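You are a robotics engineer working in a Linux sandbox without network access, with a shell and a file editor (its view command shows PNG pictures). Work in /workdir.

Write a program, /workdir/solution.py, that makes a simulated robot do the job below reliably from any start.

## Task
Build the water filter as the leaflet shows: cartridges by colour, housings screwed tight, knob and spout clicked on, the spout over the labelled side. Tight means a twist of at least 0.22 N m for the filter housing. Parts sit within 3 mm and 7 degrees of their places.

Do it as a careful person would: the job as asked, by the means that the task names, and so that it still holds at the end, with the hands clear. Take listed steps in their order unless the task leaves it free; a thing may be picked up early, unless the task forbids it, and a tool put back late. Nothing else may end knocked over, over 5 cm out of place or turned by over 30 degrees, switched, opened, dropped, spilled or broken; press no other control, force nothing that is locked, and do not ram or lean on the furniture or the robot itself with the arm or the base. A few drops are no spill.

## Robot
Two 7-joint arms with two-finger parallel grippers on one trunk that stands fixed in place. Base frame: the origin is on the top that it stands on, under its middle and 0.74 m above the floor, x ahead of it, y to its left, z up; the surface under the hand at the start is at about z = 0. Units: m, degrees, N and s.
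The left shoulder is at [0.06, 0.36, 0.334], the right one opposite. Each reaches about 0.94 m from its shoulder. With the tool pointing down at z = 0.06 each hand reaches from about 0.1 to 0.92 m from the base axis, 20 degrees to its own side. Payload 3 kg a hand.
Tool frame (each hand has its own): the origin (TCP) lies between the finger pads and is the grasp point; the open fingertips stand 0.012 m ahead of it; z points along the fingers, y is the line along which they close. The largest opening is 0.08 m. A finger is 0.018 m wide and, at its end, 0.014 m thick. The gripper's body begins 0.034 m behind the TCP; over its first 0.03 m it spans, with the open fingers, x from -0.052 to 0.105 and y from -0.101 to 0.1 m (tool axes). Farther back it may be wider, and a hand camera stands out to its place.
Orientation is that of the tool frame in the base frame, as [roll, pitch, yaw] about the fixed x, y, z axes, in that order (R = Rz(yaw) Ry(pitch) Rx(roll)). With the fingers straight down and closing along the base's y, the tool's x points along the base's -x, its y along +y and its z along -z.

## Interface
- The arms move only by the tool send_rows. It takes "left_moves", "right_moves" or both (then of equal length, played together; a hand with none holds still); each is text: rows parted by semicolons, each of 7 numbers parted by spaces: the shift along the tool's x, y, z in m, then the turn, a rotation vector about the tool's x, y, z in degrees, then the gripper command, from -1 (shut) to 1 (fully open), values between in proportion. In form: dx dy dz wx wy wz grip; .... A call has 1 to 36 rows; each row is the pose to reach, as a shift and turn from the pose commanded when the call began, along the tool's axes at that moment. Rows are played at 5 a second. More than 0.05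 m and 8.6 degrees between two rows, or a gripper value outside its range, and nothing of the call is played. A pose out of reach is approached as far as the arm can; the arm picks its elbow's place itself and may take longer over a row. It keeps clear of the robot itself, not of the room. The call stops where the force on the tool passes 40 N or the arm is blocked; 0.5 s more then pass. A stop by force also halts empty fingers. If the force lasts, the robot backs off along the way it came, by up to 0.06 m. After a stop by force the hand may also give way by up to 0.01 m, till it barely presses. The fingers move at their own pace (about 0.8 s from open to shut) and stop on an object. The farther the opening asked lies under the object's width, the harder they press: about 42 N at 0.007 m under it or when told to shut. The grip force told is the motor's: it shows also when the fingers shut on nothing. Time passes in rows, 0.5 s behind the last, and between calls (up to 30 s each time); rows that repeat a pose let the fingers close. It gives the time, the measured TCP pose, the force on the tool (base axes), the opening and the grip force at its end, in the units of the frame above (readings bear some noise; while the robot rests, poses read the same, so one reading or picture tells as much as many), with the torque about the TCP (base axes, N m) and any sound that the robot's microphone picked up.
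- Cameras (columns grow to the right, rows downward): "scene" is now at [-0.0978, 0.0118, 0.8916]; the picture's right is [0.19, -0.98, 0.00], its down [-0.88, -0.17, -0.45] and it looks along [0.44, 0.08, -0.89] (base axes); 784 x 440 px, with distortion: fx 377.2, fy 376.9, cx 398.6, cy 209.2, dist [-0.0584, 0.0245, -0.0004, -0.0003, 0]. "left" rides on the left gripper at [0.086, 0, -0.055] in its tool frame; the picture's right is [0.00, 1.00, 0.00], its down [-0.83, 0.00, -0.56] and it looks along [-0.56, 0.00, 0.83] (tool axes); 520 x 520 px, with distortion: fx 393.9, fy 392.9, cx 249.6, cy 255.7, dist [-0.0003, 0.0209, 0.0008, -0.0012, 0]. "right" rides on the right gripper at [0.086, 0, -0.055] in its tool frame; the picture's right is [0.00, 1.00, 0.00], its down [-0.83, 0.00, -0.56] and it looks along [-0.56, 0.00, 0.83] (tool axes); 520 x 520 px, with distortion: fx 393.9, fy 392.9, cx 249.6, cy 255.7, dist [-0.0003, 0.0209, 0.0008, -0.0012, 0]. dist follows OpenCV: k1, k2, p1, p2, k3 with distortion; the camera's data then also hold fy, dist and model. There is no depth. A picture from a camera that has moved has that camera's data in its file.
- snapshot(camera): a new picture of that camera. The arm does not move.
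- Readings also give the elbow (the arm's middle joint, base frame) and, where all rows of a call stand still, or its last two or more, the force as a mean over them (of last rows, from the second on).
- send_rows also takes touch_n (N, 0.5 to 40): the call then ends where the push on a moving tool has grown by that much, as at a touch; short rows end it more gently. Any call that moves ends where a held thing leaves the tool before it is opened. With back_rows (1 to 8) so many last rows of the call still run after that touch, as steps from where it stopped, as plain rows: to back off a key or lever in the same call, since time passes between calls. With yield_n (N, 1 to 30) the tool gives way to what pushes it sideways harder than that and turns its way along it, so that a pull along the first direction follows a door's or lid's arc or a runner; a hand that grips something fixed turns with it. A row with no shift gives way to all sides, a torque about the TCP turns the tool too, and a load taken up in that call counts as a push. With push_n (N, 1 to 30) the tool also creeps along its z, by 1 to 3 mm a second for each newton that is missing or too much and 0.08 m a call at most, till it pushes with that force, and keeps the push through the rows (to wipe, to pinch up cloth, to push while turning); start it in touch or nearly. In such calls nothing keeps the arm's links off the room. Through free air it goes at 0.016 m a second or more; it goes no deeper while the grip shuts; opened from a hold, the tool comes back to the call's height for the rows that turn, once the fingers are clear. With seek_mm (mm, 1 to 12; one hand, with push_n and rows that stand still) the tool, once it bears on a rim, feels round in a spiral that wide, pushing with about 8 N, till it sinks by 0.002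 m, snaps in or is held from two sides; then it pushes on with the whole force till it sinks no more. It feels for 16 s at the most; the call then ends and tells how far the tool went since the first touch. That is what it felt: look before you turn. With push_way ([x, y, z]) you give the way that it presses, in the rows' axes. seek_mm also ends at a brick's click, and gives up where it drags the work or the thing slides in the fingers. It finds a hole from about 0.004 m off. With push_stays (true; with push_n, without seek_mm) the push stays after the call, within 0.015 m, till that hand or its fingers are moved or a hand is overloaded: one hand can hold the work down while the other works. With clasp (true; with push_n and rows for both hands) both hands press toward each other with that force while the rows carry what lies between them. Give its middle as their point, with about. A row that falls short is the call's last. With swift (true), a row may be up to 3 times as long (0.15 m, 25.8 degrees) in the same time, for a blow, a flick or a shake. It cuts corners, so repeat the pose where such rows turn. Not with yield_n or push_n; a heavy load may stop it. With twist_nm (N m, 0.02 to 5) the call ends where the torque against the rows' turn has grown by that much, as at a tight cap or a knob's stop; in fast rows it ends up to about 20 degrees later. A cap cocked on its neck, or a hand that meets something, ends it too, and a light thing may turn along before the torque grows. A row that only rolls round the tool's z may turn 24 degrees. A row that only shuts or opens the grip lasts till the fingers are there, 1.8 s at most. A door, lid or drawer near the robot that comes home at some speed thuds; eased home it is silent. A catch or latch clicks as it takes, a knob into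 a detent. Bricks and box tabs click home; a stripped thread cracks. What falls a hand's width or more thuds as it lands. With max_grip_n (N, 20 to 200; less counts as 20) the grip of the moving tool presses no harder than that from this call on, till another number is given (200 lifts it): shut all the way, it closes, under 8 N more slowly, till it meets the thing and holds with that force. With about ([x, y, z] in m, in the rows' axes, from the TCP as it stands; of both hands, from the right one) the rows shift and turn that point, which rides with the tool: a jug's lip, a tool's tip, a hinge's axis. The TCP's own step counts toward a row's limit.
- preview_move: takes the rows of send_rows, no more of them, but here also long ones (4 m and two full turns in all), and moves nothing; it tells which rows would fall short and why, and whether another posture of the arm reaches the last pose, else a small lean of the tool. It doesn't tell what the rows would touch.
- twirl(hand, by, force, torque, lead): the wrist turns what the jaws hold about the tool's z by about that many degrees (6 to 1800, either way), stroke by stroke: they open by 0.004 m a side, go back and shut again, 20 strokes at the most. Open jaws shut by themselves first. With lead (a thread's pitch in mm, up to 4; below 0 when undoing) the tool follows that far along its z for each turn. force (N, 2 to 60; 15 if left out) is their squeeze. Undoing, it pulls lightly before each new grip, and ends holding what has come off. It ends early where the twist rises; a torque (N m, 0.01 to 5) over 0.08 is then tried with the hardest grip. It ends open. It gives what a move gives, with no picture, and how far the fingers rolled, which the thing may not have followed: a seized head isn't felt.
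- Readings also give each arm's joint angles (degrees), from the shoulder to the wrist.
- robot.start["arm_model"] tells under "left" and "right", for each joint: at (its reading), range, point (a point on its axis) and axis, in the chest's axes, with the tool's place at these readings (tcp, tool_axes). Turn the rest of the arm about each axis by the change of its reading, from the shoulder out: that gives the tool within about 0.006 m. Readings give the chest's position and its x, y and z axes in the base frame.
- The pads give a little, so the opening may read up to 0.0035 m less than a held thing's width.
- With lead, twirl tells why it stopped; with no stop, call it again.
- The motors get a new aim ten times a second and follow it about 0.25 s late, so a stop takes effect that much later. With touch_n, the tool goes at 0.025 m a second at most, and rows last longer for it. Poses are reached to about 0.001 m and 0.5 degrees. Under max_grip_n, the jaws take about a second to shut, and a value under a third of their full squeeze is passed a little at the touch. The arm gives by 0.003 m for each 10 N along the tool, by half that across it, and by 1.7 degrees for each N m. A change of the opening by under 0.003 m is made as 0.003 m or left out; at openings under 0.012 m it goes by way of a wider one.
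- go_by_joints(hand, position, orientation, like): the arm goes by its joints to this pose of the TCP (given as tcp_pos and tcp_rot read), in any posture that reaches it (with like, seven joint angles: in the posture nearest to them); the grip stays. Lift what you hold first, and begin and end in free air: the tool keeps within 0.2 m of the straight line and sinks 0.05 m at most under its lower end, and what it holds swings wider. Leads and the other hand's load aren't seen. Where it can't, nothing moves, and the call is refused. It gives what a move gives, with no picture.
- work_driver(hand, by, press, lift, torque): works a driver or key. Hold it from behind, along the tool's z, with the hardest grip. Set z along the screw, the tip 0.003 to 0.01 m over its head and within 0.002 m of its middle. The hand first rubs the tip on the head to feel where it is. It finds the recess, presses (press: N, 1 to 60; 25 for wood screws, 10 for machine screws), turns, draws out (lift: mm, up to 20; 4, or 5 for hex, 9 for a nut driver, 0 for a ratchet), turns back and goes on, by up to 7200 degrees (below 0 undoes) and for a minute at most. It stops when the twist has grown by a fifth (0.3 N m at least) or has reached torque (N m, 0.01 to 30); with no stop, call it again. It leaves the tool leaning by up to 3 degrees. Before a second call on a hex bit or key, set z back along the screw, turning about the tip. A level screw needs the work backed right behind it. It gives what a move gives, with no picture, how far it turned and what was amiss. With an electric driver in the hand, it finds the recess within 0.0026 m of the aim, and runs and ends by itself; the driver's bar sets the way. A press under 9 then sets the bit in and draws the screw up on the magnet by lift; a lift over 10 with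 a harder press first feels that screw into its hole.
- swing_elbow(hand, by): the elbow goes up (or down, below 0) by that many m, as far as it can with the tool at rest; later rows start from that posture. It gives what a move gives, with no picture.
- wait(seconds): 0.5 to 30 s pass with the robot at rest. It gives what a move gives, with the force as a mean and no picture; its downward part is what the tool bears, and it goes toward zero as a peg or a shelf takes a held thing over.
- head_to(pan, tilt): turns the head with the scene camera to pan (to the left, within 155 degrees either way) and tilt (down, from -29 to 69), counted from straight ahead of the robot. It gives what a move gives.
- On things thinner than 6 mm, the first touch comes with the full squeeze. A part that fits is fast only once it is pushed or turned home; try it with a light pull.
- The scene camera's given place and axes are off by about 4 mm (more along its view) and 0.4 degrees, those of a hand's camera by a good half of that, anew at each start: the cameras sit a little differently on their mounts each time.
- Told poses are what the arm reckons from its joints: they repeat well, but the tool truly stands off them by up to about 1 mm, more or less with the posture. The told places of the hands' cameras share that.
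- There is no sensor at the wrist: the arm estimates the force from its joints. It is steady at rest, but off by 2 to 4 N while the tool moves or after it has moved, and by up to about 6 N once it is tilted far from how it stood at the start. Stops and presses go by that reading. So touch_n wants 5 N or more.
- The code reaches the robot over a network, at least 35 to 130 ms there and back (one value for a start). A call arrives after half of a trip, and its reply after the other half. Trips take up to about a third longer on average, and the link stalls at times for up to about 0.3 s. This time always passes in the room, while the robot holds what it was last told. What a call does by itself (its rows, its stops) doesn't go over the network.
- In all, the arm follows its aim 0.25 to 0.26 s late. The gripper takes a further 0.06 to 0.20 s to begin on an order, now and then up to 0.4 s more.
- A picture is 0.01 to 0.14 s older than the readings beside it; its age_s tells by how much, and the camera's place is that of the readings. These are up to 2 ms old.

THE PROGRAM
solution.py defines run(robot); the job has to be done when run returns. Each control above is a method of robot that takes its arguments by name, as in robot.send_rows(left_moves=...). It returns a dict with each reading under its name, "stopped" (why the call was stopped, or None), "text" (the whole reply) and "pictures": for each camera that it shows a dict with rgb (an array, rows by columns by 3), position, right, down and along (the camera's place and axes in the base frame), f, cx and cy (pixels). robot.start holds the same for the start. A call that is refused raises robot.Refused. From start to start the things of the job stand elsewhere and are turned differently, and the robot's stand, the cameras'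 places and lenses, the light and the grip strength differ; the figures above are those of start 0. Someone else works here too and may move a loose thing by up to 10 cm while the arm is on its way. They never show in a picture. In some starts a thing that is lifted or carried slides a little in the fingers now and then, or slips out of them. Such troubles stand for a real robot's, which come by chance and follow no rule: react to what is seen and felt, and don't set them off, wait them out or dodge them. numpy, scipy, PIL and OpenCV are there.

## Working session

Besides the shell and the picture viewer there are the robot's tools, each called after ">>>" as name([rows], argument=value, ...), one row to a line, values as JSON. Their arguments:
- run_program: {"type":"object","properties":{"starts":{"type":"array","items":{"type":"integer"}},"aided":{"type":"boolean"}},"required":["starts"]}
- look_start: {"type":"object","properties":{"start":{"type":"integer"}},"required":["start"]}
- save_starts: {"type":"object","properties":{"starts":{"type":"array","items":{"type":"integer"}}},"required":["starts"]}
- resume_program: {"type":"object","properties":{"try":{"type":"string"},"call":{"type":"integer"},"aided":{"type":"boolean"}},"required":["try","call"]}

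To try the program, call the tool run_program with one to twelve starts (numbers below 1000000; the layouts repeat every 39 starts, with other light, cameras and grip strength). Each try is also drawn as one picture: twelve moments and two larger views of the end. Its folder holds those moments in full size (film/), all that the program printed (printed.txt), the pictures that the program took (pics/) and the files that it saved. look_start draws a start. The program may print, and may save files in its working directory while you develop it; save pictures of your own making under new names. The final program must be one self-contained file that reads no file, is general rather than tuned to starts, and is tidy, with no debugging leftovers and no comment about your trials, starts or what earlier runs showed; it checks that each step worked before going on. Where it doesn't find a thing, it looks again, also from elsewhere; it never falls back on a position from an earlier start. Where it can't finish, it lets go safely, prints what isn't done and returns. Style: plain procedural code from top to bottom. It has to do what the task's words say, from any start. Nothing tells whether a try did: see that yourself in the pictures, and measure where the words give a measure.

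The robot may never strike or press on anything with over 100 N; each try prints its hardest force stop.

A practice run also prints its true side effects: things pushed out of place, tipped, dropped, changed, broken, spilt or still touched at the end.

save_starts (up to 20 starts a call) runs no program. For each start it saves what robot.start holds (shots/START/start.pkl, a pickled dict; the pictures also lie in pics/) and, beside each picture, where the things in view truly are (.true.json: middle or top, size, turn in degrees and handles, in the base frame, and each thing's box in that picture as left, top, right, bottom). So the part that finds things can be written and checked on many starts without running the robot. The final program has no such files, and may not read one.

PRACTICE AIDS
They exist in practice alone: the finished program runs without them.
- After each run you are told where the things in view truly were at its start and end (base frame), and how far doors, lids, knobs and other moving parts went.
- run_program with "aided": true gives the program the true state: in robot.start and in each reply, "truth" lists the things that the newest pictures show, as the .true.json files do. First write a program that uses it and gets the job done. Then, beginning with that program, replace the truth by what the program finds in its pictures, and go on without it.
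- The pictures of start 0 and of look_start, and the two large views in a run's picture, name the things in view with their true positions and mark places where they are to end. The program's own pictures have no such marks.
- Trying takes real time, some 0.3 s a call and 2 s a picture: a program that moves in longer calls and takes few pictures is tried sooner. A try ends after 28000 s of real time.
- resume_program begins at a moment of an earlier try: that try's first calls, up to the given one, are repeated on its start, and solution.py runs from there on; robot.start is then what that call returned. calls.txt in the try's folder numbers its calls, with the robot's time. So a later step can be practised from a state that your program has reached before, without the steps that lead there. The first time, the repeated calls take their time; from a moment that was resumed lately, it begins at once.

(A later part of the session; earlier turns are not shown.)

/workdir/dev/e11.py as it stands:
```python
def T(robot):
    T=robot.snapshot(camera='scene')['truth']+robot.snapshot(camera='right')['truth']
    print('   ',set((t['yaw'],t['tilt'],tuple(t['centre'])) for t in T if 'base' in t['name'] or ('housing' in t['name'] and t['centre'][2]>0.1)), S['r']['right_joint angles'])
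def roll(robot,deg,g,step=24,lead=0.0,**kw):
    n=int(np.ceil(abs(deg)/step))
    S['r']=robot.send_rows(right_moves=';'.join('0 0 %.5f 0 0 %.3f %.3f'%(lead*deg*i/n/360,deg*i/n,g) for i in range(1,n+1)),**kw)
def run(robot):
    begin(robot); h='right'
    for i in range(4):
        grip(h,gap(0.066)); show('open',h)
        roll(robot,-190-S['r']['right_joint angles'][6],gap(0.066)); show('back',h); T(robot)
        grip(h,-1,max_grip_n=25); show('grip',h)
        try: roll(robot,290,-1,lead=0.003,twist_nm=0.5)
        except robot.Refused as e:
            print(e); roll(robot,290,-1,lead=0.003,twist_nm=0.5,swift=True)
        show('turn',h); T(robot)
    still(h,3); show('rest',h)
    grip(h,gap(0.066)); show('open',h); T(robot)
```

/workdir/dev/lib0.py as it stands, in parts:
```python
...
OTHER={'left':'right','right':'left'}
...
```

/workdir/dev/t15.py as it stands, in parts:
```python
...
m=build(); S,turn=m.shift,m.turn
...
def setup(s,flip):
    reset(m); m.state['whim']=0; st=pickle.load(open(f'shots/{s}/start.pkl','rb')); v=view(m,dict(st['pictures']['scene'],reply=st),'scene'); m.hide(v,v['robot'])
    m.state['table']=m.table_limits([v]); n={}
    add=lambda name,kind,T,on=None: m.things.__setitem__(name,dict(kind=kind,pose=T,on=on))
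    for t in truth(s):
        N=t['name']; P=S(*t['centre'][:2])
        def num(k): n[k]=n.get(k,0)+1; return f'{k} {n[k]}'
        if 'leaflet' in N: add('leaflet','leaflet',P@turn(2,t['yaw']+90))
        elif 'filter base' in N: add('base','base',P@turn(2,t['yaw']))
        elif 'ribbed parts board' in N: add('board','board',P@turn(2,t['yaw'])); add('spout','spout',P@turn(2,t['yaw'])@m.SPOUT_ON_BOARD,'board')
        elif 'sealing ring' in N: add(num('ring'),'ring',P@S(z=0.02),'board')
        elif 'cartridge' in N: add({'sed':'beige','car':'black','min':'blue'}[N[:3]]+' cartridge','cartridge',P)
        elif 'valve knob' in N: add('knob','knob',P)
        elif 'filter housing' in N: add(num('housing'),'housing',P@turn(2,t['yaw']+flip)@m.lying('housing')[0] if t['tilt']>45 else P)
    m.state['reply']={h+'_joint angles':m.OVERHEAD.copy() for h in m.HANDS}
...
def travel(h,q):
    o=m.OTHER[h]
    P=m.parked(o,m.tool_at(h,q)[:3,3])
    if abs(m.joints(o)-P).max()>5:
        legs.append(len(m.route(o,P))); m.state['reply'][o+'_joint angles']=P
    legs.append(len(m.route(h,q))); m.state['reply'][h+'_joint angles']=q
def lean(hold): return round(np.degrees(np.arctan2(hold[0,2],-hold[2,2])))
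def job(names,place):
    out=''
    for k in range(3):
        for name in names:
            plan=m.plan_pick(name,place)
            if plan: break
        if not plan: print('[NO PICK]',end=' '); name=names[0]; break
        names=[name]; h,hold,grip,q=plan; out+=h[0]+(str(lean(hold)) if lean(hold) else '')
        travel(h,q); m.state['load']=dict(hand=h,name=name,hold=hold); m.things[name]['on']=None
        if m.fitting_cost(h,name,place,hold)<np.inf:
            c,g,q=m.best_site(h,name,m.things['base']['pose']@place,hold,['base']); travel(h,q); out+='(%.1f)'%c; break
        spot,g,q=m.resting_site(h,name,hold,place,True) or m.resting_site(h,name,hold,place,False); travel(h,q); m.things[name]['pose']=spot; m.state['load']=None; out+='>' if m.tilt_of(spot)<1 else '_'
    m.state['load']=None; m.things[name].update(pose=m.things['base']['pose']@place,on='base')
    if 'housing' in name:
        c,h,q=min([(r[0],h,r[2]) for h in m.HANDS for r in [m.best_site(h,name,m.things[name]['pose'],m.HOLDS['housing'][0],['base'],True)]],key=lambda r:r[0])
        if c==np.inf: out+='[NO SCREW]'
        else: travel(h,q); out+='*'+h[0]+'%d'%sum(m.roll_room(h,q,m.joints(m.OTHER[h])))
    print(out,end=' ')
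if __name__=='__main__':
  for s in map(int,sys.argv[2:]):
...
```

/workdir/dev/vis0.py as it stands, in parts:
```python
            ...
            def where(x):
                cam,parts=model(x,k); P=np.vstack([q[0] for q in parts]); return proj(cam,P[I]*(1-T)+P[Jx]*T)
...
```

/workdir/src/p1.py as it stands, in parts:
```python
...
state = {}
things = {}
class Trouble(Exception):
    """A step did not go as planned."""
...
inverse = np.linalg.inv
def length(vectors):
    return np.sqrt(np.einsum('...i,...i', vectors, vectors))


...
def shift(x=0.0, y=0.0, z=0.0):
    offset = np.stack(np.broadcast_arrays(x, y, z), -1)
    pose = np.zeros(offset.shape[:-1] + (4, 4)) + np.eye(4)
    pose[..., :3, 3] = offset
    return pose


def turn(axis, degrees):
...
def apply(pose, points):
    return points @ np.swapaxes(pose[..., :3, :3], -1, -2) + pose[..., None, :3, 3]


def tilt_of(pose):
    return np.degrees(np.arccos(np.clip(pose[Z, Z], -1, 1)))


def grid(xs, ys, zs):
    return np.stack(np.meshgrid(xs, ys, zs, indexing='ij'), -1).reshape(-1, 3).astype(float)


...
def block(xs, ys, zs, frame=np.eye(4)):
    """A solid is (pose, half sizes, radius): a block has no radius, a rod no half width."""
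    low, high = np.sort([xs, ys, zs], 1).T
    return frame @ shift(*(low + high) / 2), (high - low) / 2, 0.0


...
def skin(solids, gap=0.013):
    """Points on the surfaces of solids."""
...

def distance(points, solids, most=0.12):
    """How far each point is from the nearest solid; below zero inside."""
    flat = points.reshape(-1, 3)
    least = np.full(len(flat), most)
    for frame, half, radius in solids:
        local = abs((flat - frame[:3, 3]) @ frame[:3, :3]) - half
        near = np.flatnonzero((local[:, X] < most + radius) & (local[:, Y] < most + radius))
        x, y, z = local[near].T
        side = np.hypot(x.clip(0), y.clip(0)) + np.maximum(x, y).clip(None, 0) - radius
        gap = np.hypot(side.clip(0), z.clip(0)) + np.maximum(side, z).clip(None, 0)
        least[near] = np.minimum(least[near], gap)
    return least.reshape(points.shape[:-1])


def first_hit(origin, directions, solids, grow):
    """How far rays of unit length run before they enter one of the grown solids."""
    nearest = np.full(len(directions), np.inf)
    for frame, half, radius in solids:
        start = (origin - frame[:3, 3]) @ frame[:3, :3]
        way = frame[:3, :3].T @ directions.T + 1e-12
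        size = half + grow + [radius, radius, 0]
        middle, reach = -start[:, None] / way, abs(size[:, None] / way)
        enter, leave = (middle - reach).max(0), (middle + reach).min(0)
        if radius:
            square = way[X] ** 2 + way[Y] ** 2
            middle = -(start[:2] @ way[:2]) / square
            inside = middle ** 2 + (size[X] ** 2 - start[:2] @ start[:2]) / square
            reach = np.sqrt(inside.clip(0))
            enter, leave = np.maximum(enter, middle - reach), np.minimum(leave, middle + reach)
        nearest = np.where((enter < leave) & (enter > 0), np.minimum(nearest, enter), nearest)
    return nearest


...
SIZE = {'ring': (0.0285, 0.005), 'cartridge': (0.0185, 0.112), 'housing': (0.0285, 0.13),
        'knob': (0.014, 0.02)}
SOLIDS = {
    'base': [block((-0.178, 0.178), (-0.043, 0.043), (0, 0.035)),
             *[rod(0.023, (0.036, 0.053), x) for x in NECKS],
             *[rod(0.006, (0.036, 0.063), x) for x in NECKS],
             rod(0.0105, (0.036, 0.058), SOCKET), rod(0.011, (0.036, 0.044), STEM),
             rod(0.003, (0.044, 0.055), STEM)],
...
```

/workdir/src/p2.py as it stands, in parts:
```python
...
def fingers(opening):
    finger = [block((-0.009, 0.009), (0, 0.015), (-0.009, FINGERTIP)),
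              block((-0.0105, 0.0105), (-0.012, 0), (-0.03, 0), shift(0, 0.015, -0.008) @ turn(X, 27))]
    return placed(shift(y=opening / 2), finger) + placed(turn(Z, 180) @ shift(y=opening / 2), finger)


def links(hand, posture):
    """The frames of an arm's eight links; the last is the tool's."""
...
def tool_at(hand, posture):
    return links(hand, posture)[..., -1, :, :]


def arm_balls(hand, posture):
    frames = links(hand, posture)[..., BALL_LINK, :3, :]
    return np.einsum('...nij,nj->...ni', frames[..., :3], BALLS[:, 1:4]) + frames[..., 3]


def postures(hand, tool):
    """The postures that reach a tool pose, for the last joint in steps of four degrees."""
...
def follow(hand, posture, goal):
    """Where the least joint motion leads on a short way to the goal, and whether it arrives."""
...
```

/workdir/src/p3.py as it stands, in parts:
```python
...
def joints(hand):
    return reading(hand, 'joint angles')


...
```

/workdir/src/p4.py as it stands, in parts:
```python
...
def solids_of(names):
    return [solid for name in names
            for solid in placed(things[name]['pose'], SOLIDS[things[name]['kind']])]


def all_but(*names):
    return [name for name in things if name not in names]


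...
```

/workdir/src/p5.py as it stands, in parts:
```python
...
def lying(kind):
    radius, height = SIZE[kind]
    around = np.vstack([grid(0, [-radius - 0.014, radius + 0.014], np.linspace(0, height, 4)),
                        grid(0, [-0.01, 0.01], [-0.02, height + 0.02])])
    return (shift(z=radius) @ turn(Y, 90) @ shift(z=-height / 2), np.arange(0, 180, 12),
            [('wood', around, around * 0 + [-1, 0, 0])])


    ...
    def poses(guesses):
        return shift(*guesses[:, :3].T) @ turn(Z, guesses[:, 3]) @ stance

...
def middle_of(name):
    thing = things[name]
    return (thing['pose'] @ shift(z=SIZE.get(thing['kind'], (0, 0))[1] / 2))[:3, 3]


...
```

```bash
cd /workdir; cat > src/p6.py <<'E'

# ---------------------------------------------------------------------------------- planning
# A hold is a thing's pose in the tool's frame, a grip the tool's pose in the thing's frame.

def grasp(kind, lean, depth):
    """The hold of a thing taken this far under its top, which leans toward the camera."""
    return turn(Y, -lean) @ turn(X, 180) @ shift(z=depth - SIZE[kind][1])


SLANTS = ((25, 0.012), (45, 0.012), (-45, 0.01), (-60, 0.012), (75, 0.012), (90, 0.012), (90, 0.03),
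          (90, 0.05), (-90, 0.06), (90, 0.085), (-90, 0.1))
HOLDS = {
    'ring': [shift(0, side * 0.026, FINGERTIP) @ turn(X, 180) for side in (1, -1)],
    'cartridge': [grasp('cartridge', *way) for way in ((0, 0.015), *SLANTS)],
    'housing': [grasp('housing', *way) for way in ((0, 0.011), *SLANTS)],
    'knob': [grasp('knob', lean, 0.003) for lean in (0, 35, -35)],
    'spout': [turn(Z, yaw) @ turn(Y, 180) @ shift(-0.003, 0, -0.138) for yaw in (0, 180)],
}
OPENING = {'ring': 0.014, 'cartridge': 0.053, 'housing': 0.071, 'knob': 0.042, 'spout': 0.028}
SKINS = {kind: skin(SOLIDS[kind], 0.016) for kind in HOLDS}
FINGER_SKINS = {kind: skin(fingers(opening), 0.01) for kind, opening in OPENING.items()}
BODY_SKIN = skin(GRIPPER_BODY, 0.016)
SAFE_HEIGHT = 0.215
NO_SITE = {'cost': np.inf}


def cheapest(sites):
    return min(sites, key=lambda site: site['cost'], default=NO_SITE)


def riders(*names):
    return [name for name, thing in things.items() if thing['on'] in names]


def surroundings(*ignored):
    """The table, the wall, what stands beside the table, and the things."""
    far, right, left = state['table']
    room = [block((-1, 2), (-2, 2), (-1, -0.003)), block((far, 2), (-2, 2), (-1, 2)),
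            block((0.1, 2), (-2, right - 0.03), (-1, 0.3)), block((0.1, 2), (left + 0.05, 2), (-1, 0.3))]
    return room + solids_of(all_but(*ignored))


def parked(hand, place):
    """The posture in which an arm leaves most room to the other one, which works at this place."""
    away = place[:2] - [0.06, -0.36 * MIRROR[hand]]
    facing = np.degrees(np.arctan2(MIRROR[hand] * away[Y], away[X])).clip(-30, 80)
    return PARKED + (length(away) < 0.3) * (facing - PARKED[0]) * np.array([1, 0, -1, 0, 0, 0, 0])


def ball_gap(centres, radii, other_centres, other_radii):
    square = ((centres ** 2).sum(-1)[..., None] + (other_centres ** 2).sum(-1)[..., None, :]
              - 2 * centres @ np.swapaxes(other_centres, -1, -2))
    return (np.sqrt(abs(square)) - radii[:, None] - other_radii).min((-1, -2))


def arm_room(hand, posture, solids, other_posture, last_link=7):
    """The room that an arm has to spare from the solids and the robot; below zero is too little."""
    balls, other = arm_balls(hand, posture), arm_balls(OTHER[hand], other_posture)
    moving, outer, inner = BALL_LINK > 2, BALL_LINK > 4, BALL_LINK < 3
    counted = moving & (BALL_LINK <= last_link)
    return np.min([
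        (distance(balls[:, counted], solids) - BALL_RADIUS[counted]).min(1) - 0.008,
        (distance(balls[:, moving], STAND[:2]) - BALL_RADIUS[moving]).min(1) - 0.008,
        ball_gap(balls[:, moving], BALL_RADIUS[moving], other, BALL_RADIUS) - 0.035,
        ball_gap(balls[:, outer], BALL_RADIUS[outer], balls[:, inner], BALL_RADIUS[inner]) - 0.015,
        np.minimum(posture - LOWEST, HIGHEST - posture).min(1) * 0.01 - 0.02], 0)


def strain(hand, posture):
    """A cost that favours a high elbow, and joints far from their limits and near where they are."""
    margin = np.minimum(posture - LOWEST, HIGHEST - posture).clip(0)
    return ((0.4 / (margin + 2)).sum(1) + 0.001 * abs(posture[:, 2])
            + 0.0004 * abs(posture - joints(hand)).max(1) + 0.66 - links(hand, posture)[:, 4, Z, 3])


def gripper_room(kind, tools, rises, solids):
    """The room that the open gripper has to spare on its way straight down to each tool pose."""
    room = np.where((abs(tools[:, Z, Y]) < 0.3) & (tools[:, Z, Z] < 0.1), 1.0, -1.0)
    for points, margin in ((FINGER_SKINS[kind], 0.002), (BODY_SKIN, 0.009)):
        for rise in rises:
            if room.max() > 0:
                gaps = distance(apply(rise @ tools[room > 0], points), solids + STAND, 0.04)
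                room[room > 0] = np.minimum(room[room > 0], gaps.min(1) - margin)
    return room


def turning_room(hand, posture, index, way, tools, room, solids, other):
    """How many degrees the tool can go on from each posture through a circle of poses."""
    free, span = True, 0
    for step in range(1, 12):
        at = (index + way * step) % len(tools)
        posture, arrived = follow(hand, posture, tools[at])
        free = (free & arrived & (room[at] > 0) & (arm_room(hand, posture, solids, other, 6) > 0)
                & (np.minimum(posture - LOWEST, HIGHEST - posture)[:, 6] > 15))
        span = span + free * 360 / len(tools)
    return span


def best_site(hand, name, pose, hold, touched=None, screwing=False):
    """The best way for a hand to come straight down to a thing at this pose, and go up again.

    A site gives the grip, the posture to begin from and, for screwing, the turn back and ahead.
    """
    kind = things[name]['kind']
    shape = apply(pose, SKINS[kind])
    heights = np.linspace(0, 0.1 if screwing else SAFE_HEIGHT - shape[:, Z].min(), 7)
    rises, enough = shift(z=heights), heights > 0.07
    everything, solids = surroundings(name), surroundings(name, *filter(None, [touched]))
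    if not screwing:
        above = surroundings(name, touched, *riders('base') * (touched == 'base'))
        if distance(apply(rises[1:], shape), above, 0.01).min() < 0:
            return NO_SITE
        enough &= distance(apply(rises, shape), everything, 0.03).min(1) > 0.02
    grips = turn(Z, np.arange(0, 360, 15 if kind in SIZE else 360)) @ inverse(hold)
    tools, other = pose @ grips, parked(OTHER[hand], pose[:3, 3])
    room = gripper_room(kind, tools, rises[[0, 1, 2, 4, 6]], solids)
    found = [postures(hand, tool) if spare > 0 else np.zeros((0, 7)) for tool, spare in zip(tools, room)]
    index, low = np.repeat(np.arange(len(tools)), [len(some) for some in found]), np.vstack(found)
    if not len(low):
        return NO_SITE
    whim = state['whim'] * (state['random'].random(len(tools)) + state['random'].random())
    cost = (0.002 / (abs(room) + 0.002) + abs(tools[:, Z, Y]) + whim)[index] + strain(hand, low)
    best = np.argsort(cost)[:400]
    spare = arm_room(hand, low[best], solids, other, 6)
    order = np.argsort(cost[best] + 0.002 / spare.clip(1e-9))[:40]
    index, low, cost, spare = index[best[order]], low[best[order]], cost[best[order]], spare[order]
    back = ahead = 0 * cost
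    if screwing:
        back, ahead = (turning_room(hand, low, index, way, tools, room, solids, other) for way in (1, -1))
        cost += 100 / (back + ahead + 1e-9)
    site, high = NO_SITE, low
    for level in range(1, len(rises)):
        high, arrived = follow(hand, high, rises[level] @ tools[index])
        spare = np.minimum(spare, arm_room(hand, high, solids, other, 6)) * arrived
        if enough[level] and spare.max() > 0:
            free = (spare > 0) & (arm_room(hand, high, everything, other) > -0.005)
            total = (cost + 0.002 / (spare.clip(0) + 0.003) + 0.5 * strain(hand, high)
                     + 10 * (heights[-1] - heights[level]) + np.where(free, 0, np.inf))
            best = total.argmin()
            if total[best] < min(site['cost'], 5):
                site = {'cost': total[best], 'hand': hand, 'name': name, 'pose': pose, 'hold': hold,
                        'grip': grips[index[best]], 'above': high[best], 'back': back[best],
                        'ahead': ahead[best]}
    return site


def fitting_site(hand, name, place, hold):
    """The site for fitting a thing; none if it hangs too slanted in the fingers."""
    if things[name]['kind'] != 'spout' and hold[Z, Z] > -0.87:
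        return NO_SITE
    return best_site(hand, name, things['base']['pose'] @ place, hold, 'base')


def resting_site(hand, name, hold, place, upright):
    """A site in free room on the table, upright only where a hand can take the thing on from there."""
    kind = things[name]['kind']
    stances = [np.eye(4)] if upright else turn(Z, np.arange(0, 360, 90)) @ lying(kind)[0]
    if gripper_room(kind, stances[0] @ turn(Z, np.array([0, 180])) @ inverse(hold) + shift(0.4) - np.eye(4),
                    [np.eye(4)], surroundings(*things)).max() < 0:
        return NO_SITE
    takers = [(one, top) for top in HOLDS[kind][:2] for one in HANDS
              if upright and fitting_site(one, name, place, top)['cost'] < np.inf]
    far, right, left = state['table']
    spots = grid(np.arange(0.2, far - 0.12, 0.03), np.arange(right + 0.1, left - 0.1, 0.03), 0)
    solids = solids_of(all_but(name)) + STAND
    room = np.min([distance(spots + [0, 0, z], solids, 0.1 if upright else 0.2) for z in (0.02, 0.12)], 0)
    goal = (things['base']['pose'] @ place)[:3, 3]
    cost = (0.3 * length(spots - goal) + 0.3 * length(spots - middle_of(name)) - 3 * room
            + abs(length(spots - [0.06, -0.36 * MIRROR[hand], 0]) - 0.45))
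    cost[room < (0.055 if upright else 0.09)] = np.inf
    for _ in range(10):
        if cost.min() < np.inf:
            spot = spots[cost.argmin()]
            cost[length(spots - spot) < 0.08] = np.inf
            for pose in shift(*spot) @ stances:
                site = best_site(hand, name, pose, hold)
                if site['cost'] < 2 and (not upright or any(best_site(one, name, pose, top)['cost'] < 2
                                                            for one, top in takers)):
                    return site
    return NO_SITE


def picking_site(names, place):
    """Choose one of the things, a hand and a hold: to fit it at once, or else to put it better."""
    picks = []
    for name in sorted(names, key=lambda name: round(tilt_of(things[name]['pose']) / 90)):
        thing, best = things[name], NO_SITE
        for hold in HOLDS[thing['kind']]:
            if best['cost'] > 1.2:
                for hand in HANDS:
                    site = best_site(hand, name, thing['pose'], hold, thing['on'])
                    if site['cost'] < np.inf:
                        picks.append(site)
                        more = fitting_site(hand, name, place, hold)['cost'] + 3 * (1 + hold[Z, Z])
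                        best = cheapest([best, dict(site, cost=site['cost'] + more)])
        if best['cost'] < np.inf:
            return best
    for upright in (True, False):
        for site in sorted(picks, key=lambda site: site['cost']):
            thing = things[site['name']]
            if thing['kind'] != 'spout' and (upright or tilt_of(thing['pose']) > 45):
                if resting_site(site['hand'], site['name'], site['hold'], place, upright)['cost'] < np.inf:
                    return site
    return NO_SITE


def screwing_site(name):
    site = NO_SITE
    for hold in HOLDS['housing'][:2]:
        if site['cost'] > 1.8:
            site = cheapest([site] + [best_site(hand, name, things[name]['pose'], hold, 'base', True)
                                      for hand in HANDS])
    return site


def route(hand, goal):
    """Postures between which the arm, with its load, can go straight to the goal."""
    load = state['load'] if state['load'] and state['load']['hand'] == hand else None
    solids = surroundings(*[load['name']] if load else [])
    start, other = joints(hand), joints(OTHER[hand])

    def room(posture):
        spare = arm_room(hand, posture, solids, other)
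        if load:
            shape = apply(tool_at(hand, posture) @ load['hold'], SKINS[things[load['name']]['kind']])
            inner = BALL_LINK < 5
            spare = np.min([
                spare, distance(shape, solids + STAND).min(1) - 0.015,
                ball_gap(arm_balls(hand, posture)[:, inner], BALL_RADIUS[inner], shape, 0.015),
                ball_gap(arm_balls(OTHER[hand], other), BALL_RADIUS, shape, 0.015)], 0)
        return spare

    def passable(first, second):
        steps = np.arange(int(abs(first - second).max() / 2) + 3)
        spare = room(np.linspace(first, second, len(steps)))
        need = np.minimum(spare[0] + 0.001 * steps, spare[-1] + 0.001 * steps[::-1])
        return (spare > np.minimum(need - 0.004, 0.008)).all()

    if passable(start, goal):
        return [goal]
    random = state['random']
    middles = np.vstack([np.linspace(start, goal, 200), np.linspace(start, OVERHEAD, 100),
                         np.linspace(goal, OVERHEAD, 100)])
    middles += random.normal(0, 1, middles.shape) * random.uniform(3, 30, (len(middles), 1))
    nodes = np.vstack([start, goal, middles[room(middles) > 0.025]])
    cost = length(nodes[:, None] - nodes) ** 1.2 + 100
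    for _ in range(150):
        before = dijkstra(cost, indices=1, return_predecessors=True)[1]
        path = [0]
        while before[path[-1]] >= 0:
            path.append(before[path[-1]])
        blocked = next(((a, b) for a, b in zip(path, path[1:]) if not passable(nodes[a], nodes[b])), None)
        if blocked:
            cost[blocked] = cost[blocked[::-1]] = np.inf
        elif path[-1] == 1:
            return nodes[path[1:]]
    raise Trouble('the arm has no free way')
E
python3 - <<'E'
s=open('/workdir/src/p1.py').read()
old=s[s.index("def distance("):s.index("def first_hit")]
new='''def distance(points, solids, most=0.12):
    """How far each point is from the nearest solid, up to a limit; below zero inside."""
    flat = points.reshape(-1, 3)
    least = np.full(len(flat), most)
    low, high = flat.min(0) - most, flat.max(0) + most
    frames, halves, radii = map(np.array, zip(*solids))
    extent = np.einsum('nij,nj->ni', abs(frames[:, :3, :3]), halves) + radii[:, None]
    near = ((frames[:, :3, 3] + extent > low) & (frames[:, :3, 3] - extent < high)).all(1)
    for frame, half, radius in zip(frames[near], halves[near], radii[near]):
        x, y, z = abs(frame[:3, :3].T @ (flat - frame[:3, 3]).T) - half[:, None]
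        side = np.sqrt(np.maximum(x, 0) ** 2 + np.maximum(y, 0) ** 2) + np.minimum(np.maximum(x, y), 0) - radius
        gap = np.sqrt(np.maximum(side, 0) ** 2 + np.maximum(z, 0) ** 2) + np.minimum(np.maximum(side, z), 0)
        least = np.minimum(least, gap)
    return least.reshape(points.shape[:-1])


'''
s=s.replace(old,new)
open('/workdir/src/p1.py','w').write(s)
s=open('/workdir/dev/t15.py').read()
old=s[s.index("def job("):s.index("if __name__")]
new='''def job(names,place):
    out=''
    for k in range(3):
        s=m.picking_site(names,place)
        if s['cost']==np.inf: print('[NO PICK]',end=' '); name=names[0]; break
        name,h,hold=s['name'],s['hand'],s['hold']; names=[name]; out+=h[0]+(str(lean(hold)) if lean(hold) else '')
        travel(h,s['above']); m.state['load']=dict(hand=h,name=name,hold=hold); m.things[name]['on']=None
        s=m.fitting_site(h,name,place,hold)
        if s['cost']<np.inf: travel(h,s['above']); out+='(%.1f)'%s['cost']; break
        s=m.resting_site(h,name,hold,place,True)
        if s['cost']==np.inf: s=m.resting_site(h,name,hold,place,False)
        travel(h,s['above']); m.things[name]['pose']=s['pose']; m.state['load']=None; out+='>' if m.tilt_of(s['pose'])<1 else '_'
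    m.state['load']=None; m.things[name].update(pose=m.things['base']['pose']@place,on='base')
    if 'housing' in name:
        s=m.screwing_site(name)
        if s['cost']==np.inf: out+='[NO SCREW]'
        else: travel(s['hand'],s['above']); out+='*'+s['hand'][0]+'%d'%(s['back']+s['ahead'])+('T' if lean(s['hold']) else '')
    print(out,end=' ')
'''
s=s.replace(old,new)
open('/workdir/dev/t15.py','w').write(s)
E
export OMP_NUM_THREADS=1 OPENBLAS_NUM_THREADS=1; timeout 550 python3 -m cProfile -s tottime dev/t15.py 0 1 2 2>&1 | head -24 > /tmp/a.txt & timeout 550 python3 dev/t15.py 0 14 29 17 > /tmp/b.txt 2>&1; wait; cut -c1-220 /tmp/a.txt /tmp/b.txt
```

```text
1: l(0.3) l(0.4) r(0.3) | l25(0.2) l(0.6) l25(0.2) | r-60>r(0.2)*r285 r-45>r(0.3)*r285 r-90_r-60>r(0.3)*r315 | l>r(0.5) r(0.6) legs 47 47 t 16
2: l(0.7) l(0.4) l(0.3) | r25(0.4) l25(0.4) l(0.3) | r25(0.4)*r75T r90>l(0.4)*l315 r75>l(0.3)*l315 | l(0.3) l(0.4) legs 45 45 t 10
         8234813 function calls (8219773 primitive calls) in 26.231 seconds

   Ordered by: internal time

   ncalls  tottime  percall  cumtime  percall filename:lineno(function)
    13301    5.063    0.000    7.369    0.001 sol:112(distance)
   116148    2.787    0.000    2.787    0.000 {method 'reduce' of 'numpy.ufunc' objects}
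     7966    2.563    0.000    3.532    0.000 sol:837(ball_gap)
   186481    2.393    0.000    3.194    0.000 sol:44(turn)
     5007    1.935    0.000    4.731    0.001 sol:273(postures)
    16537    1.170    0.000    4.049    0.000 sol:254(links)
    20223    0.598    0.000    0.848    0.000 _index_tricks_impl.py:344(__getitem__)
     2306    0.595    0.000    4.816    0.002 sol:301(follow)
    52223    0.581    0.000    0.661    0.000 shape_base.py:380(stack)
    27672    0.568    0.000    1.823    0.000 numeric.py:1556(cross)
   222167    0.528    0.000    0.723    0.000 _twodim_base_impl.py:176(eye)
   166046    0.430    0.000    0.686    0.000 numeric.py:1420(normalize_axis_tuple)
    44215    0.396    0.000    0.396    0.000 {built-in method numpy._core._multiarray_umath.c_einsum}
     3954    0.390    0.000   10.253    0.003 sol:843(arm_room)
    96872    0.352    0.000    0.352    0.000 {built-in method builtins.abs}
   460009    0.305    0.000    0.305    0.000 {built-in method numpy.zeros}
     5899    0.298    0.000    0.317    0.000 sol:65(apply)
14: r(0.4) r(0.2) l(0.3) | r25(0.3) l25(0.2) r25(0.2) | r90>r(0.3)*r90 r-60>r(0.3)*r300 r90>r(0.3)*r285 | r(0.3) l(0.3) legs 46 48 t 12
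29: r(0.3) r(0.3) l(0.3) | r(0.3) l25(0.2) r(0.3) | r90>r(0.3)*r300 r90>r(0.5)*r330 l90>r(0.3)*r300 | l35>l(0.3) l(0.3) legs 50 54 t 12
17: l(0.3) l(0.3) r(0.3) | l(0.2) r(0.3) r(0.3) | r-60>r(0.4)*l285 r90>r(0.3)*r300 l90>r(0.3)*r285 | r(0.5) r(0.3) legs 51 51 t 10
```

```bash
cd /workdir; export OMP_NUM_THREADS=1 OPENBLAS_NUM_THREADS=1; (python3 dev/t15.py 0 $(seq 0 38) > /tmp/all0.txt 2>&1 &) ; (python3 dev/t15.py 180 $(seq 0 38) > /tmp/all180.txt 2>&1 &) ; sleep 3; cat dev/e9.py | head -50; grep -n "twist\|stroke" dev/e11.py | head; cut -c1-250 runs/016_start23/printed.txt | head -30
```

```text
def housing(robot):
    h='right'; park('left'); b=lambda X,Y=0,Z=0: B(X,Y,Z,(0.299,0.036),104)
    R=down(-99); off=R[:,1]*0.026; c=A([0.472,0.162,0])+off; X=-0.135
    goj(h,c+[0,0,0.3],R); move(h,c+[0,0,0.05],R,grip=gap(0.016)); move(h,c+[0,0,0.033],R,step=0.01)
    grip(h,-1,max_grip_n=20); move(h,c+[0,0,0.25],R)
    R2=down(0); o2=R2[:,1]*0.025
    goj(h,b(X,0,0.25)+o2,R2); move(h,b(X,0,0.08)+o2,R2); move(h,b(X,0,0.066)+o2,R2,step=0.007); show('ring',h)
    grip(h,gap(0.012)); move(h,b(X,0,0.2)+o2,R2); tsnap(h,'w','ring')
    R=down(0); p=A([0.349,-0.202,0]); move(h,p+[0,0,0.2],R,grip=1); tsnap(h,'h4','housing'); move(h,p+[0,0,0.119],R); grip(h,-1,max_grip_n=200); show('grip',h)
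    move(h,p+[0,0,0.22],R); show('up',h); tsnap(h,'h4b','housing'); exact(h,b(X,0,0.185),R); tsnap(h,'h5','housing')
    move(h,b(X,0,0.15),R,step=0.004,touch_n=6); show('touch',h); tsnap(h,'h6','housing')
    still(h,4,push_n=8); show('push',h); tsnap(h,'h6b','housing')
    for i in range(4):
        S['r']=robot.twirl(hand=h,by=360,force=30,torque=0.3,lead=3); show('twirl',h); tsnap(h,'h7%d'%i,'housing'); truth('base')
def rest(robot):
    h='left'; park('right'); b=lambda X,Y=0,Z=0: B(X,Y,Z,(0.277,-0.278),88)
    R=down(-46+0); c=A([0.491,0.264,0]); R=down(134); goj(h,c+[0,0,0.25],R); move(h,c+[0,0,0.06],R,grip=gap(0.045)); tsnap(h,'k0','knob'); move(h,c+[0,0,0.017],R,step=0.01,touch_n=10); show('at',h)
    grip(h,-1,max_grip_n=200); show('grip',h); move(h,c+[0,0,0.3],R); tsnap(h,'k0b','knob'); X=0.152
    R=down(-92); goj(h,b(X,0,0.3),R); move(h,b(X,0,0.09),R); exact(h,b(X,0,0.08),R); tsnap(h,'k1','knob')
    move(h,b(X,0,0.055),R,step=0.003,touch_n=6); show('touch',h); tsnap(h,'k2','knob')
    for f in (10,20,28): still(h,6,push_n=f); show('push',h)
    tsnap(h,'k3','knob'); move(h,pose(h)[0]+[0,0,0.006],R,step=0.002,touch_n=5); show('pull',h)
    grip(h,gap(0.045)); move(h,b(X,0,0.3),R); tsnap(h,'k4','knob')
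    park('left'); h='right'
    R=down(-86); c=A([0.3962,-0.039,0]); goj(h,c+[0,0,0.3],R); move(h,c+[0,0,0.21],R,grip=gap(0.04)); tsnap(h,'s0','spout'); move(h,c+[0,0,0.15],R,step=0.02); show('at',h)
    grip(h,-1,max_grip_n=200); show('grip',h); tsnap(h,'s1','spout'); move(h,c+[0,0,0.19],R,step=0.01); show('up',h); move(h,c+[0,0,0.33],R); t=tsnap(h,'s2','spout')
    X=0.105; R=down(-2); goj(h,b(X,0,0.33),R); exact(h,b(X,0,0.21),R); tsnap(h,'s3','spout'); show('over',h)
def run(robot):
    begin(robot)
    if any(abs(t['centre'][0]-0.299)<0.002 and 'base' in t['name'] for t in robot.start['truth']): housing(robot)
    else: rest(robot)
13:        try: roll(robot,290,-1,lead=0.003,twist_nm=0.5)
15:            print(e); roll(robot,290,-1,lead=0.003,twist_nm=0.5,swift=True)
open r 39.5 [0.3316, -0.0955, 0.1702] [179.5, -0.1, -179.8] F [1.3, -1.0, 0.2] M [0.1, 0.09, 0.07] gap 0.0666 0.0
back r 42.1 [0.3313, -0.0951, 0.1674] [180.0, -0.2, 53.6] F [-0.6, -0.3, 1.1] M [-0.05, -0.24, 0.03] gap 0.0666 0.1
    {(-111.0, 0, (0.332, -0.096, 0.116)), (104.0, 0, (0.299, 0.035, 0.032))} [71.3, -12.3, -29.2, 159.5, -11.3, 31.5, -181.3]
grip r 43.9 [0.3319, -0.0953, 0.1675] [180.0, -0.2, 53.2] F [-0.2, -0.8, 1.3] M [0.03, -0.2, 0.05] gap 0.0554 22.9
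turn r 47.1 [0.3314, -0.0954, 0.1651] [-180.0, 0.0, 123.2] F [-1.1, 2.1, 0.8] M [-0.44, -0.09, 0.1] gap 0.0551 21.8
    {(-41.0, 0, (0.332, -0.096, 0.114)), (104.0, 0, (0.299, 0.035, 0.032))} [34.5, -10.6, 10.5, 159.6, 3.7, 30.9, 98.4]
open r 48.3 [0.3313, -0.0954, 0.1651] [-180.0, -0.1, 123.2] F [-1.5, 0.9, 0.6] M [-0.21, -0.14, 0.15] gap 0.0663 0.1
back r 51.5 [0.3313, -0.0954, 0.1653] [-179.9, -0.3, 51.8] F [0.3, -2.8, 0.2] M [0.21, -0.11, -0.01] gap 0.0663 0.0
    {(-41.0, 0, (0.332, -0.096, 0.114)), (104.0, 0, (0.299, 0.035, 0.032))} [71.1, -11.9, -29.0, 159.7, -11.0, 30.9, -179.8]
grip r 53.0 [0.3315, -0.0956, 0.1652] [180.0, -0.3, 51.5] F [-0.2, -2.6, 0.9] M [0.18, -0.12, 0.02] gap 0.0556 22.4
turn r 56.2 [0.3317, -0.0958, 0.1627] [-179.9, 0.0, 121.1] F [0.0, -4.1, 0.6] M [-0.15, -0.05, 0.0] gap 0.0556 22.8
    {(29.0, 0, (0.332, -0.096, 0.111)), (104.0, 0, (0.299, 0.035, 0.032))} [35.6, -10.1, 9.2, 159.7, 3.2, 30.4, 100.8]
open r 57.4 [0.3317, -0.0957, 0.1627] [-179.9, -0.1, 121.6] F [0.0, -1.9, 0.9] M [0.08, -0.03, 0.02] gap 0.0655 0.1
back r 60.6 [0.3313, -0.0952, 0.1633] [180.0, -0.4, 52.2] F [-1.3, -2.6, -0.5] M [0.15, -0.15, -0.01] gap 0.0655 0.0
    {(29.0, 0, (0.332, -0.096, 0.111)), (104.0, 0, (0.299, 0.035, 0.032))} [71.5, -11.6, -29.4, 159.8, -11.1, 30.5, -180.1]
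grip r 62.3 [0.3318, -0.0955, 0.1632] [-180.0, -0.3, 51.7] F [-2.2, -2.4, -0.2] M [0.08, -0.25, 0.02] gap 0.0556 22.1
turn r 65.5 [0.3315, -0.0954, 0.1608] [180.0, 0.1, 121.8] F [0.5, 1.3, -1.5] M [-0.43, -0.01, -0.11] gap 0.0556 22.7
    {(99.0, 0, (0.332, -0.096, 0.109)), (104.0, 0, (0.299, 0.035, 0.032))} [36.6, -9.8, 8.3, 159.7, 2.6, 30.0, 100.7]
open r 67.1 [0.3315, -0.0955, 0.1607] [180.0, 0.0, 121.9] F [0.4, 0.1, -1.5] M [-0.17, -0.06, -0.06] gap 0.0655 0.0
back r 70.3 [0.3321, -0.0953, 0.1603] [180.0, -0.3, 52.6] F [-0.1, -2.1, 0.6] M [0.1, -0.03, -0.07] gap 0.0655 0.0
    {(99.0, 0, (0.332, -0.096, 0.109)), (104.0, 0, (0.299, 0.035, 0.032))} [68.6, -10.6, -26.2, 159.7, -9.2, 29.8, -181.9]
grip r 72.0 [0.3318, -0.0954, 0.1602] [-180.0, -0.2, 52.1] F [-0.6, -2.6, 0.9] M [0.16, -0.1, -0.01] gap 0.0556 22.9
turn r 74.9 [0.3317, -0.0956, 0.1588] [-180.0, 0.0, -175.6] F [-1.0, -0.7, 2.9] M [0.14, -0.03, -0.36] gap 0.0546 19.6
     ['stopped in row 12 (right hand): the torque grew by the amount asked; the commanded pose is now the measured one']
    {(103.0, 0, (0.3, 0.036, 0.032)), (-119.0, 0, (0.331, -0.096, 0.107))} [41.6, -9.4, 2.8, 159.9, 0.9, 29.5, 39.1]
rest r 76.3 [0.3317, -0.0956, 0.1588] [-180.0, 0.0, -174.9] F [-0.8, -1.5, 2.4] M [0.69, 0.03, 0.0] gap 0.0546 22.9
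open r 77.3 [0.3315, -0.0954, 0.1587] [-179.8, 0.0, -174.8] F [0.1, 0.1, 1.7] M [-0.09, -0.04, 0.02] gap 0.0658 0.1
    {(103.0, 0, (0.3, 0.036, 0.032)), (-119.0, 0, (0.331, -0.096, 0.107))} [41.6, -9.3, 2.9, 159.8, 0.6, 29.7, 38.8]
```

```bash
cd /workdir; cat /tmp/all0.txt /tmp/all180.txt | grep -c . ; grep -h "NO \|TROUBLE\|Error\|Trace" /tmp/all0.txt /tmp/all180.txt | cut -c1-220; sleep 400; cat /tmp/all0.txt /tmp/all180.txt | grep -c . ; grep -h "NO \|TROUBLE\|Error\|Trace\|_\|T " /tmp/all0.txt /tmp/all180.txt | cut -c1-220
```

```text
16
6: l(0.3) l(0.2) l(0.2) | r(0.2) l25(0.2) r(0.3) | r-60>l(0.3)*l300 l90>l(0.2)*l285 r90>r(0.3)*r300 | TROUBLE the arm has no free waylegs 37 37 t 13
6: l(0.3) l(0.2) l(0.2) | r(0.2) l25(0.2) r(0.3) | r-60>r(0.3)*r285 l90>l(0.2)*l285 l-90_l-60>l(0.3)*l285 | TROUBLE the arm has no free waylegs 40 40 t 11
78
1: l(0.3) l(0.4) r(0.3) | l25(0.2) l(0.6) l25(0.2) | r-60>r(0.2)*r285 r-45>r(0.3)*r285 r-90_r-60>r(0.3)*r315 | l>r(0.5) r(0.6) legs 47 47 t 15
2: l(0.7) l(0.4) l(0.3) | r25(0.4) l25(0.4) l(0.3) | r25(0.4)*r75T r90>l(0.4)*l315 r75>l(0.3)*l315 | l(0.3) l(0.4) legs 45 45 t 6
4: l(0.3) l(0.3) l(0.2) | r>r25(0.2) r25(0.3) r(0.2) | r90>r(0.8)*l315 r90>r(0.3)*l300 l-90_l-60>l(0.3)*l285 | l(0.2) l(0.3) legs 50 52 t 10
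5: r(0.3) r(0.2) l(0.3) | l45>r(0.3) l(0.3) l(0.2) | r90>r(0.3)*r285 l90_l90>l(0.3)*l300 l-90_l90>l(0.3)*l285 | l(0.3) l(0.3) legs 53 58 t 14
6: l(0.3) l(0.2) l(0.2) | r(0.2) l25(0.2) r(0.3) | r-60>l(0.3)*l300 l90>l(0.2)*l285 r90>r(0.3)*r300 | TROUBLE the arm has no free waylegs 37 37 t 13
11: l(0.3) l(0.2) r(0.2) | l75>l(0.2) l(0.2) r(0.2) | r-60>r25(0.3)*l300 r90>r(0.3)*l285 [NO PICK] *l285 | r(0.3) l(0.4) legs 44 44 t 6
13: r(0.3) r(0.2) l(0.2) | r(0.2) l25(0.2) l(0.2) | r90>r(0.3)*r300 r-60>r(0.2)*r285 r90_r90>r(0.3)*r300 | l(0.3) l(0.3) legs 46 46 t 9
18: l(0.2) l(0.2) r(0.2) | l(0.2) l25(0.2) r(0.2) | r-60>r(0.3)*r300 l-60>l(0.3)*l285 l-90_l-60>l(0.3)*l300 | r(0.3) l(0.4) legs 45 45 t 10
20: r(0.3) r(0.2) l(0.2) | r(0.3) l(0.3) l(0.2) | r-45>r(0.3)*r315 r90>r(0.3)*r285 [NO PICK] *r285 | l(0.3) l(0.3) legs 36 36 t 7
22: l(0.2) l(0.2) l(0.4) | r(0.3) l(0.3) r(0.2) | r75>r(0.3)*r315 l90>l(0.3)*l300 r-90_r90>r(0.3)*r300 | r(0.4) r(0.4) legs 43 43 t 11
23: l(0.3) l(0.2) l(0.2) | r(0.2) l(0.2) r(0.2) | r(0.2)*r300 r-60>r(0.2)*r285 r90>r(0.2)*r285 | [NO PICK]  l(0.5) legs 34 36 t 10
25: l(0.3) l(0.2) r(0.2) | r(0.2) l25(0.2) r(0.2) | l90>l(0.3)*l300 r90>r(0.2)*r285 l-90_l-60>l(0.3)*l300 | l(0.3) l(0.3) legs 43 43 t 9
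26: r(0.3) r(0.3) l(0.3) | l25(0.2) l25(0.2) l75>l(0.3) | r90>r(0.3)*r315 l-90_l-60>l(0.9)*r300 l-90_r-60>r(0.2)*r285 | l(0.3) l(0.3) legs 50 50 t 10
32: l(0.3) l(0.2) l(0.2) | l(0.2) l(0.2) r(0.2) | r-60>r(0.3)*r300 r75>r(0.3)*r285 r-90_r-60>r(0.2)*r285 | l(0.3) l(0.3) legs 36 39 t 10
38: l(0.2) l(0.2) l(0.2) | l(0.2) r(0.2) l(0.2) | r(0.3)*r285 r-45>r(0.3)*l285 [NO PICK] *l285 | l(0.3) l(0.3) legs 34 34 t 5
0: r(0.4) r(0.2) l(0.2) | r(0.3) l>l25(0.2) r(0.2) | r90>r(0.3)*r300 l90>l(0.8)*r300 l-90_l-60>l(0.3)*l300 | l35>l(0.3) l(0.3) legs 51 53 t 10
1: l(0.3) l(0.4) r(0.3) | l25(0.2) l(0.6) l25(0.2) | r90>r(0.2)*r285 l90>r(0.3)*r285 l-90_r-60>r(0.3)*r315 | l>r(0.5) r(0.6) legs 52 52 t 9
2: l(0.7) l(0.4) l(0.3) | r25(0.4) l25(0.4) l(0.3) | r25(0.4)*r75T r90>l(0.4)*l315 r90>l(0.3)*l315 | l(0.3) l(0.4) legs 45 45 t 6
6: l(0.3) l(0.2) l(0.2) | r(0.2) l25(0.2) r(0.3) | r-60>r(0.3)*r285 l90>l(0.2)*l285 l-90_l-60>l(0.3)*l285 | TROUBLE the arm has no free waylegs 40 40 t 11
11: l(0.3) l(0.2) r(0.2) | l75>l(0.2) l(0.2) r(0.2) | r90>r25(0.3)*l300 r-60>r(0.3)*l285 [NO PICK] *l285 | r(0.3) l(0.4) legs 44 44 t 12
14: r(0.4) r(0.2) l(0.3) | r25(0.3) l25(0.2) r25(0.2) | r90>r(0.3)*r90 l90>r(0.3)*r300 l-90_r75>l(0.3)*l315 | r(0.3) l(0.3) legs 53 55 t 18
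15: l(0.5) l(0.3) l(0.3) | l25(0.2) l25(0.2) l(0.3) | r90>r(0.4)*r315 l-90_l-60>l(0.5)*r315 l90>l(0.3)*l315 | l(0.3) l(0.3) legs 42 42 t 13
17: l(0.3) l(0.3) r(0.3) | l(0.2) r(0.3) r(0.3) | r90>l(0.3)*l285 l90>r(0.3)*r285 r-90_r-60>r(0.3)*r285 | r(0.5) r(0.3) legs 52 52 t 12
20: r(0.3) r(0.2) l(0.2) | r(0.3) l(0.3) l(0.2) | r90>r(0.3)*r315 l90>r(0.3)*r300 [NO PICK] *r285 | l(0.3) l(0.3) legs 38 38 t 7
21: r(0.3) r(0.2) l(0.2) | l25(0.2) r(0.3) r(0.2) | r90>r(0.3)*r300 r-60>r(0.3)*r285 l-90_l-60>l(0.3)*l285 | l(0.3) l(0.3) legs 43 44 t 10
23: l(0.3) l(0.2) l(0.2) | r(0.2) l(0.2) r(0.2) | r(0.2)*r300 l90>l(0.2)*l285 l90>l(0.3)*l300 | [NO PICK]  l(0.5) legs 38 40 t 8
27: l(0.3) l(0.2) l(0.2) | r25(0.3) l(0.2) r(0.2) | l90>r(0.3)*r315 r-45>r(0.3)*r300 r-90_r-60>r(0.3)*r285 | l(0.3) l(0.3) legs 43 43 t 11
29: r(0.3) r(0.3) l(0.3) | r(0.3) l25(0.2) r(0.3) | r90>r(0.3)*r300 l90>r(0.5)*r330 r-90_r90>r(0.3)*r300 | l35>l(0.3) l(0.3) legs 51 56 t 11
30: l(0.3) l(0.2) l(0.2) | l25(0.2) l(0.3) r(0.2) | r-60>r(0.3)*r315 r-90_r90>r(0.3)*l300 r-90_r90>r(0.2)*r285 | l(0.3) l(0.3) legs 41 42 t 10
31: l(0.2) l(0.2) l(0.3) | r(0.3) l25(0.2) r(0.2) | r75>r(0.3)*l285 r90>r(0.3)*r300 [NO PICK] *r285 | r(0.3) r(0.4) legs 37 39 t 8
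38: l(0.2) l(0.2) l(0.2) | l(0.2) r(0.2) l(0.2) | r(0.3)*r285 l90>r(0.2)*r300 [NO PICK] *l285 | l(0.3) l(0.3) legs 37 37 t 7
```

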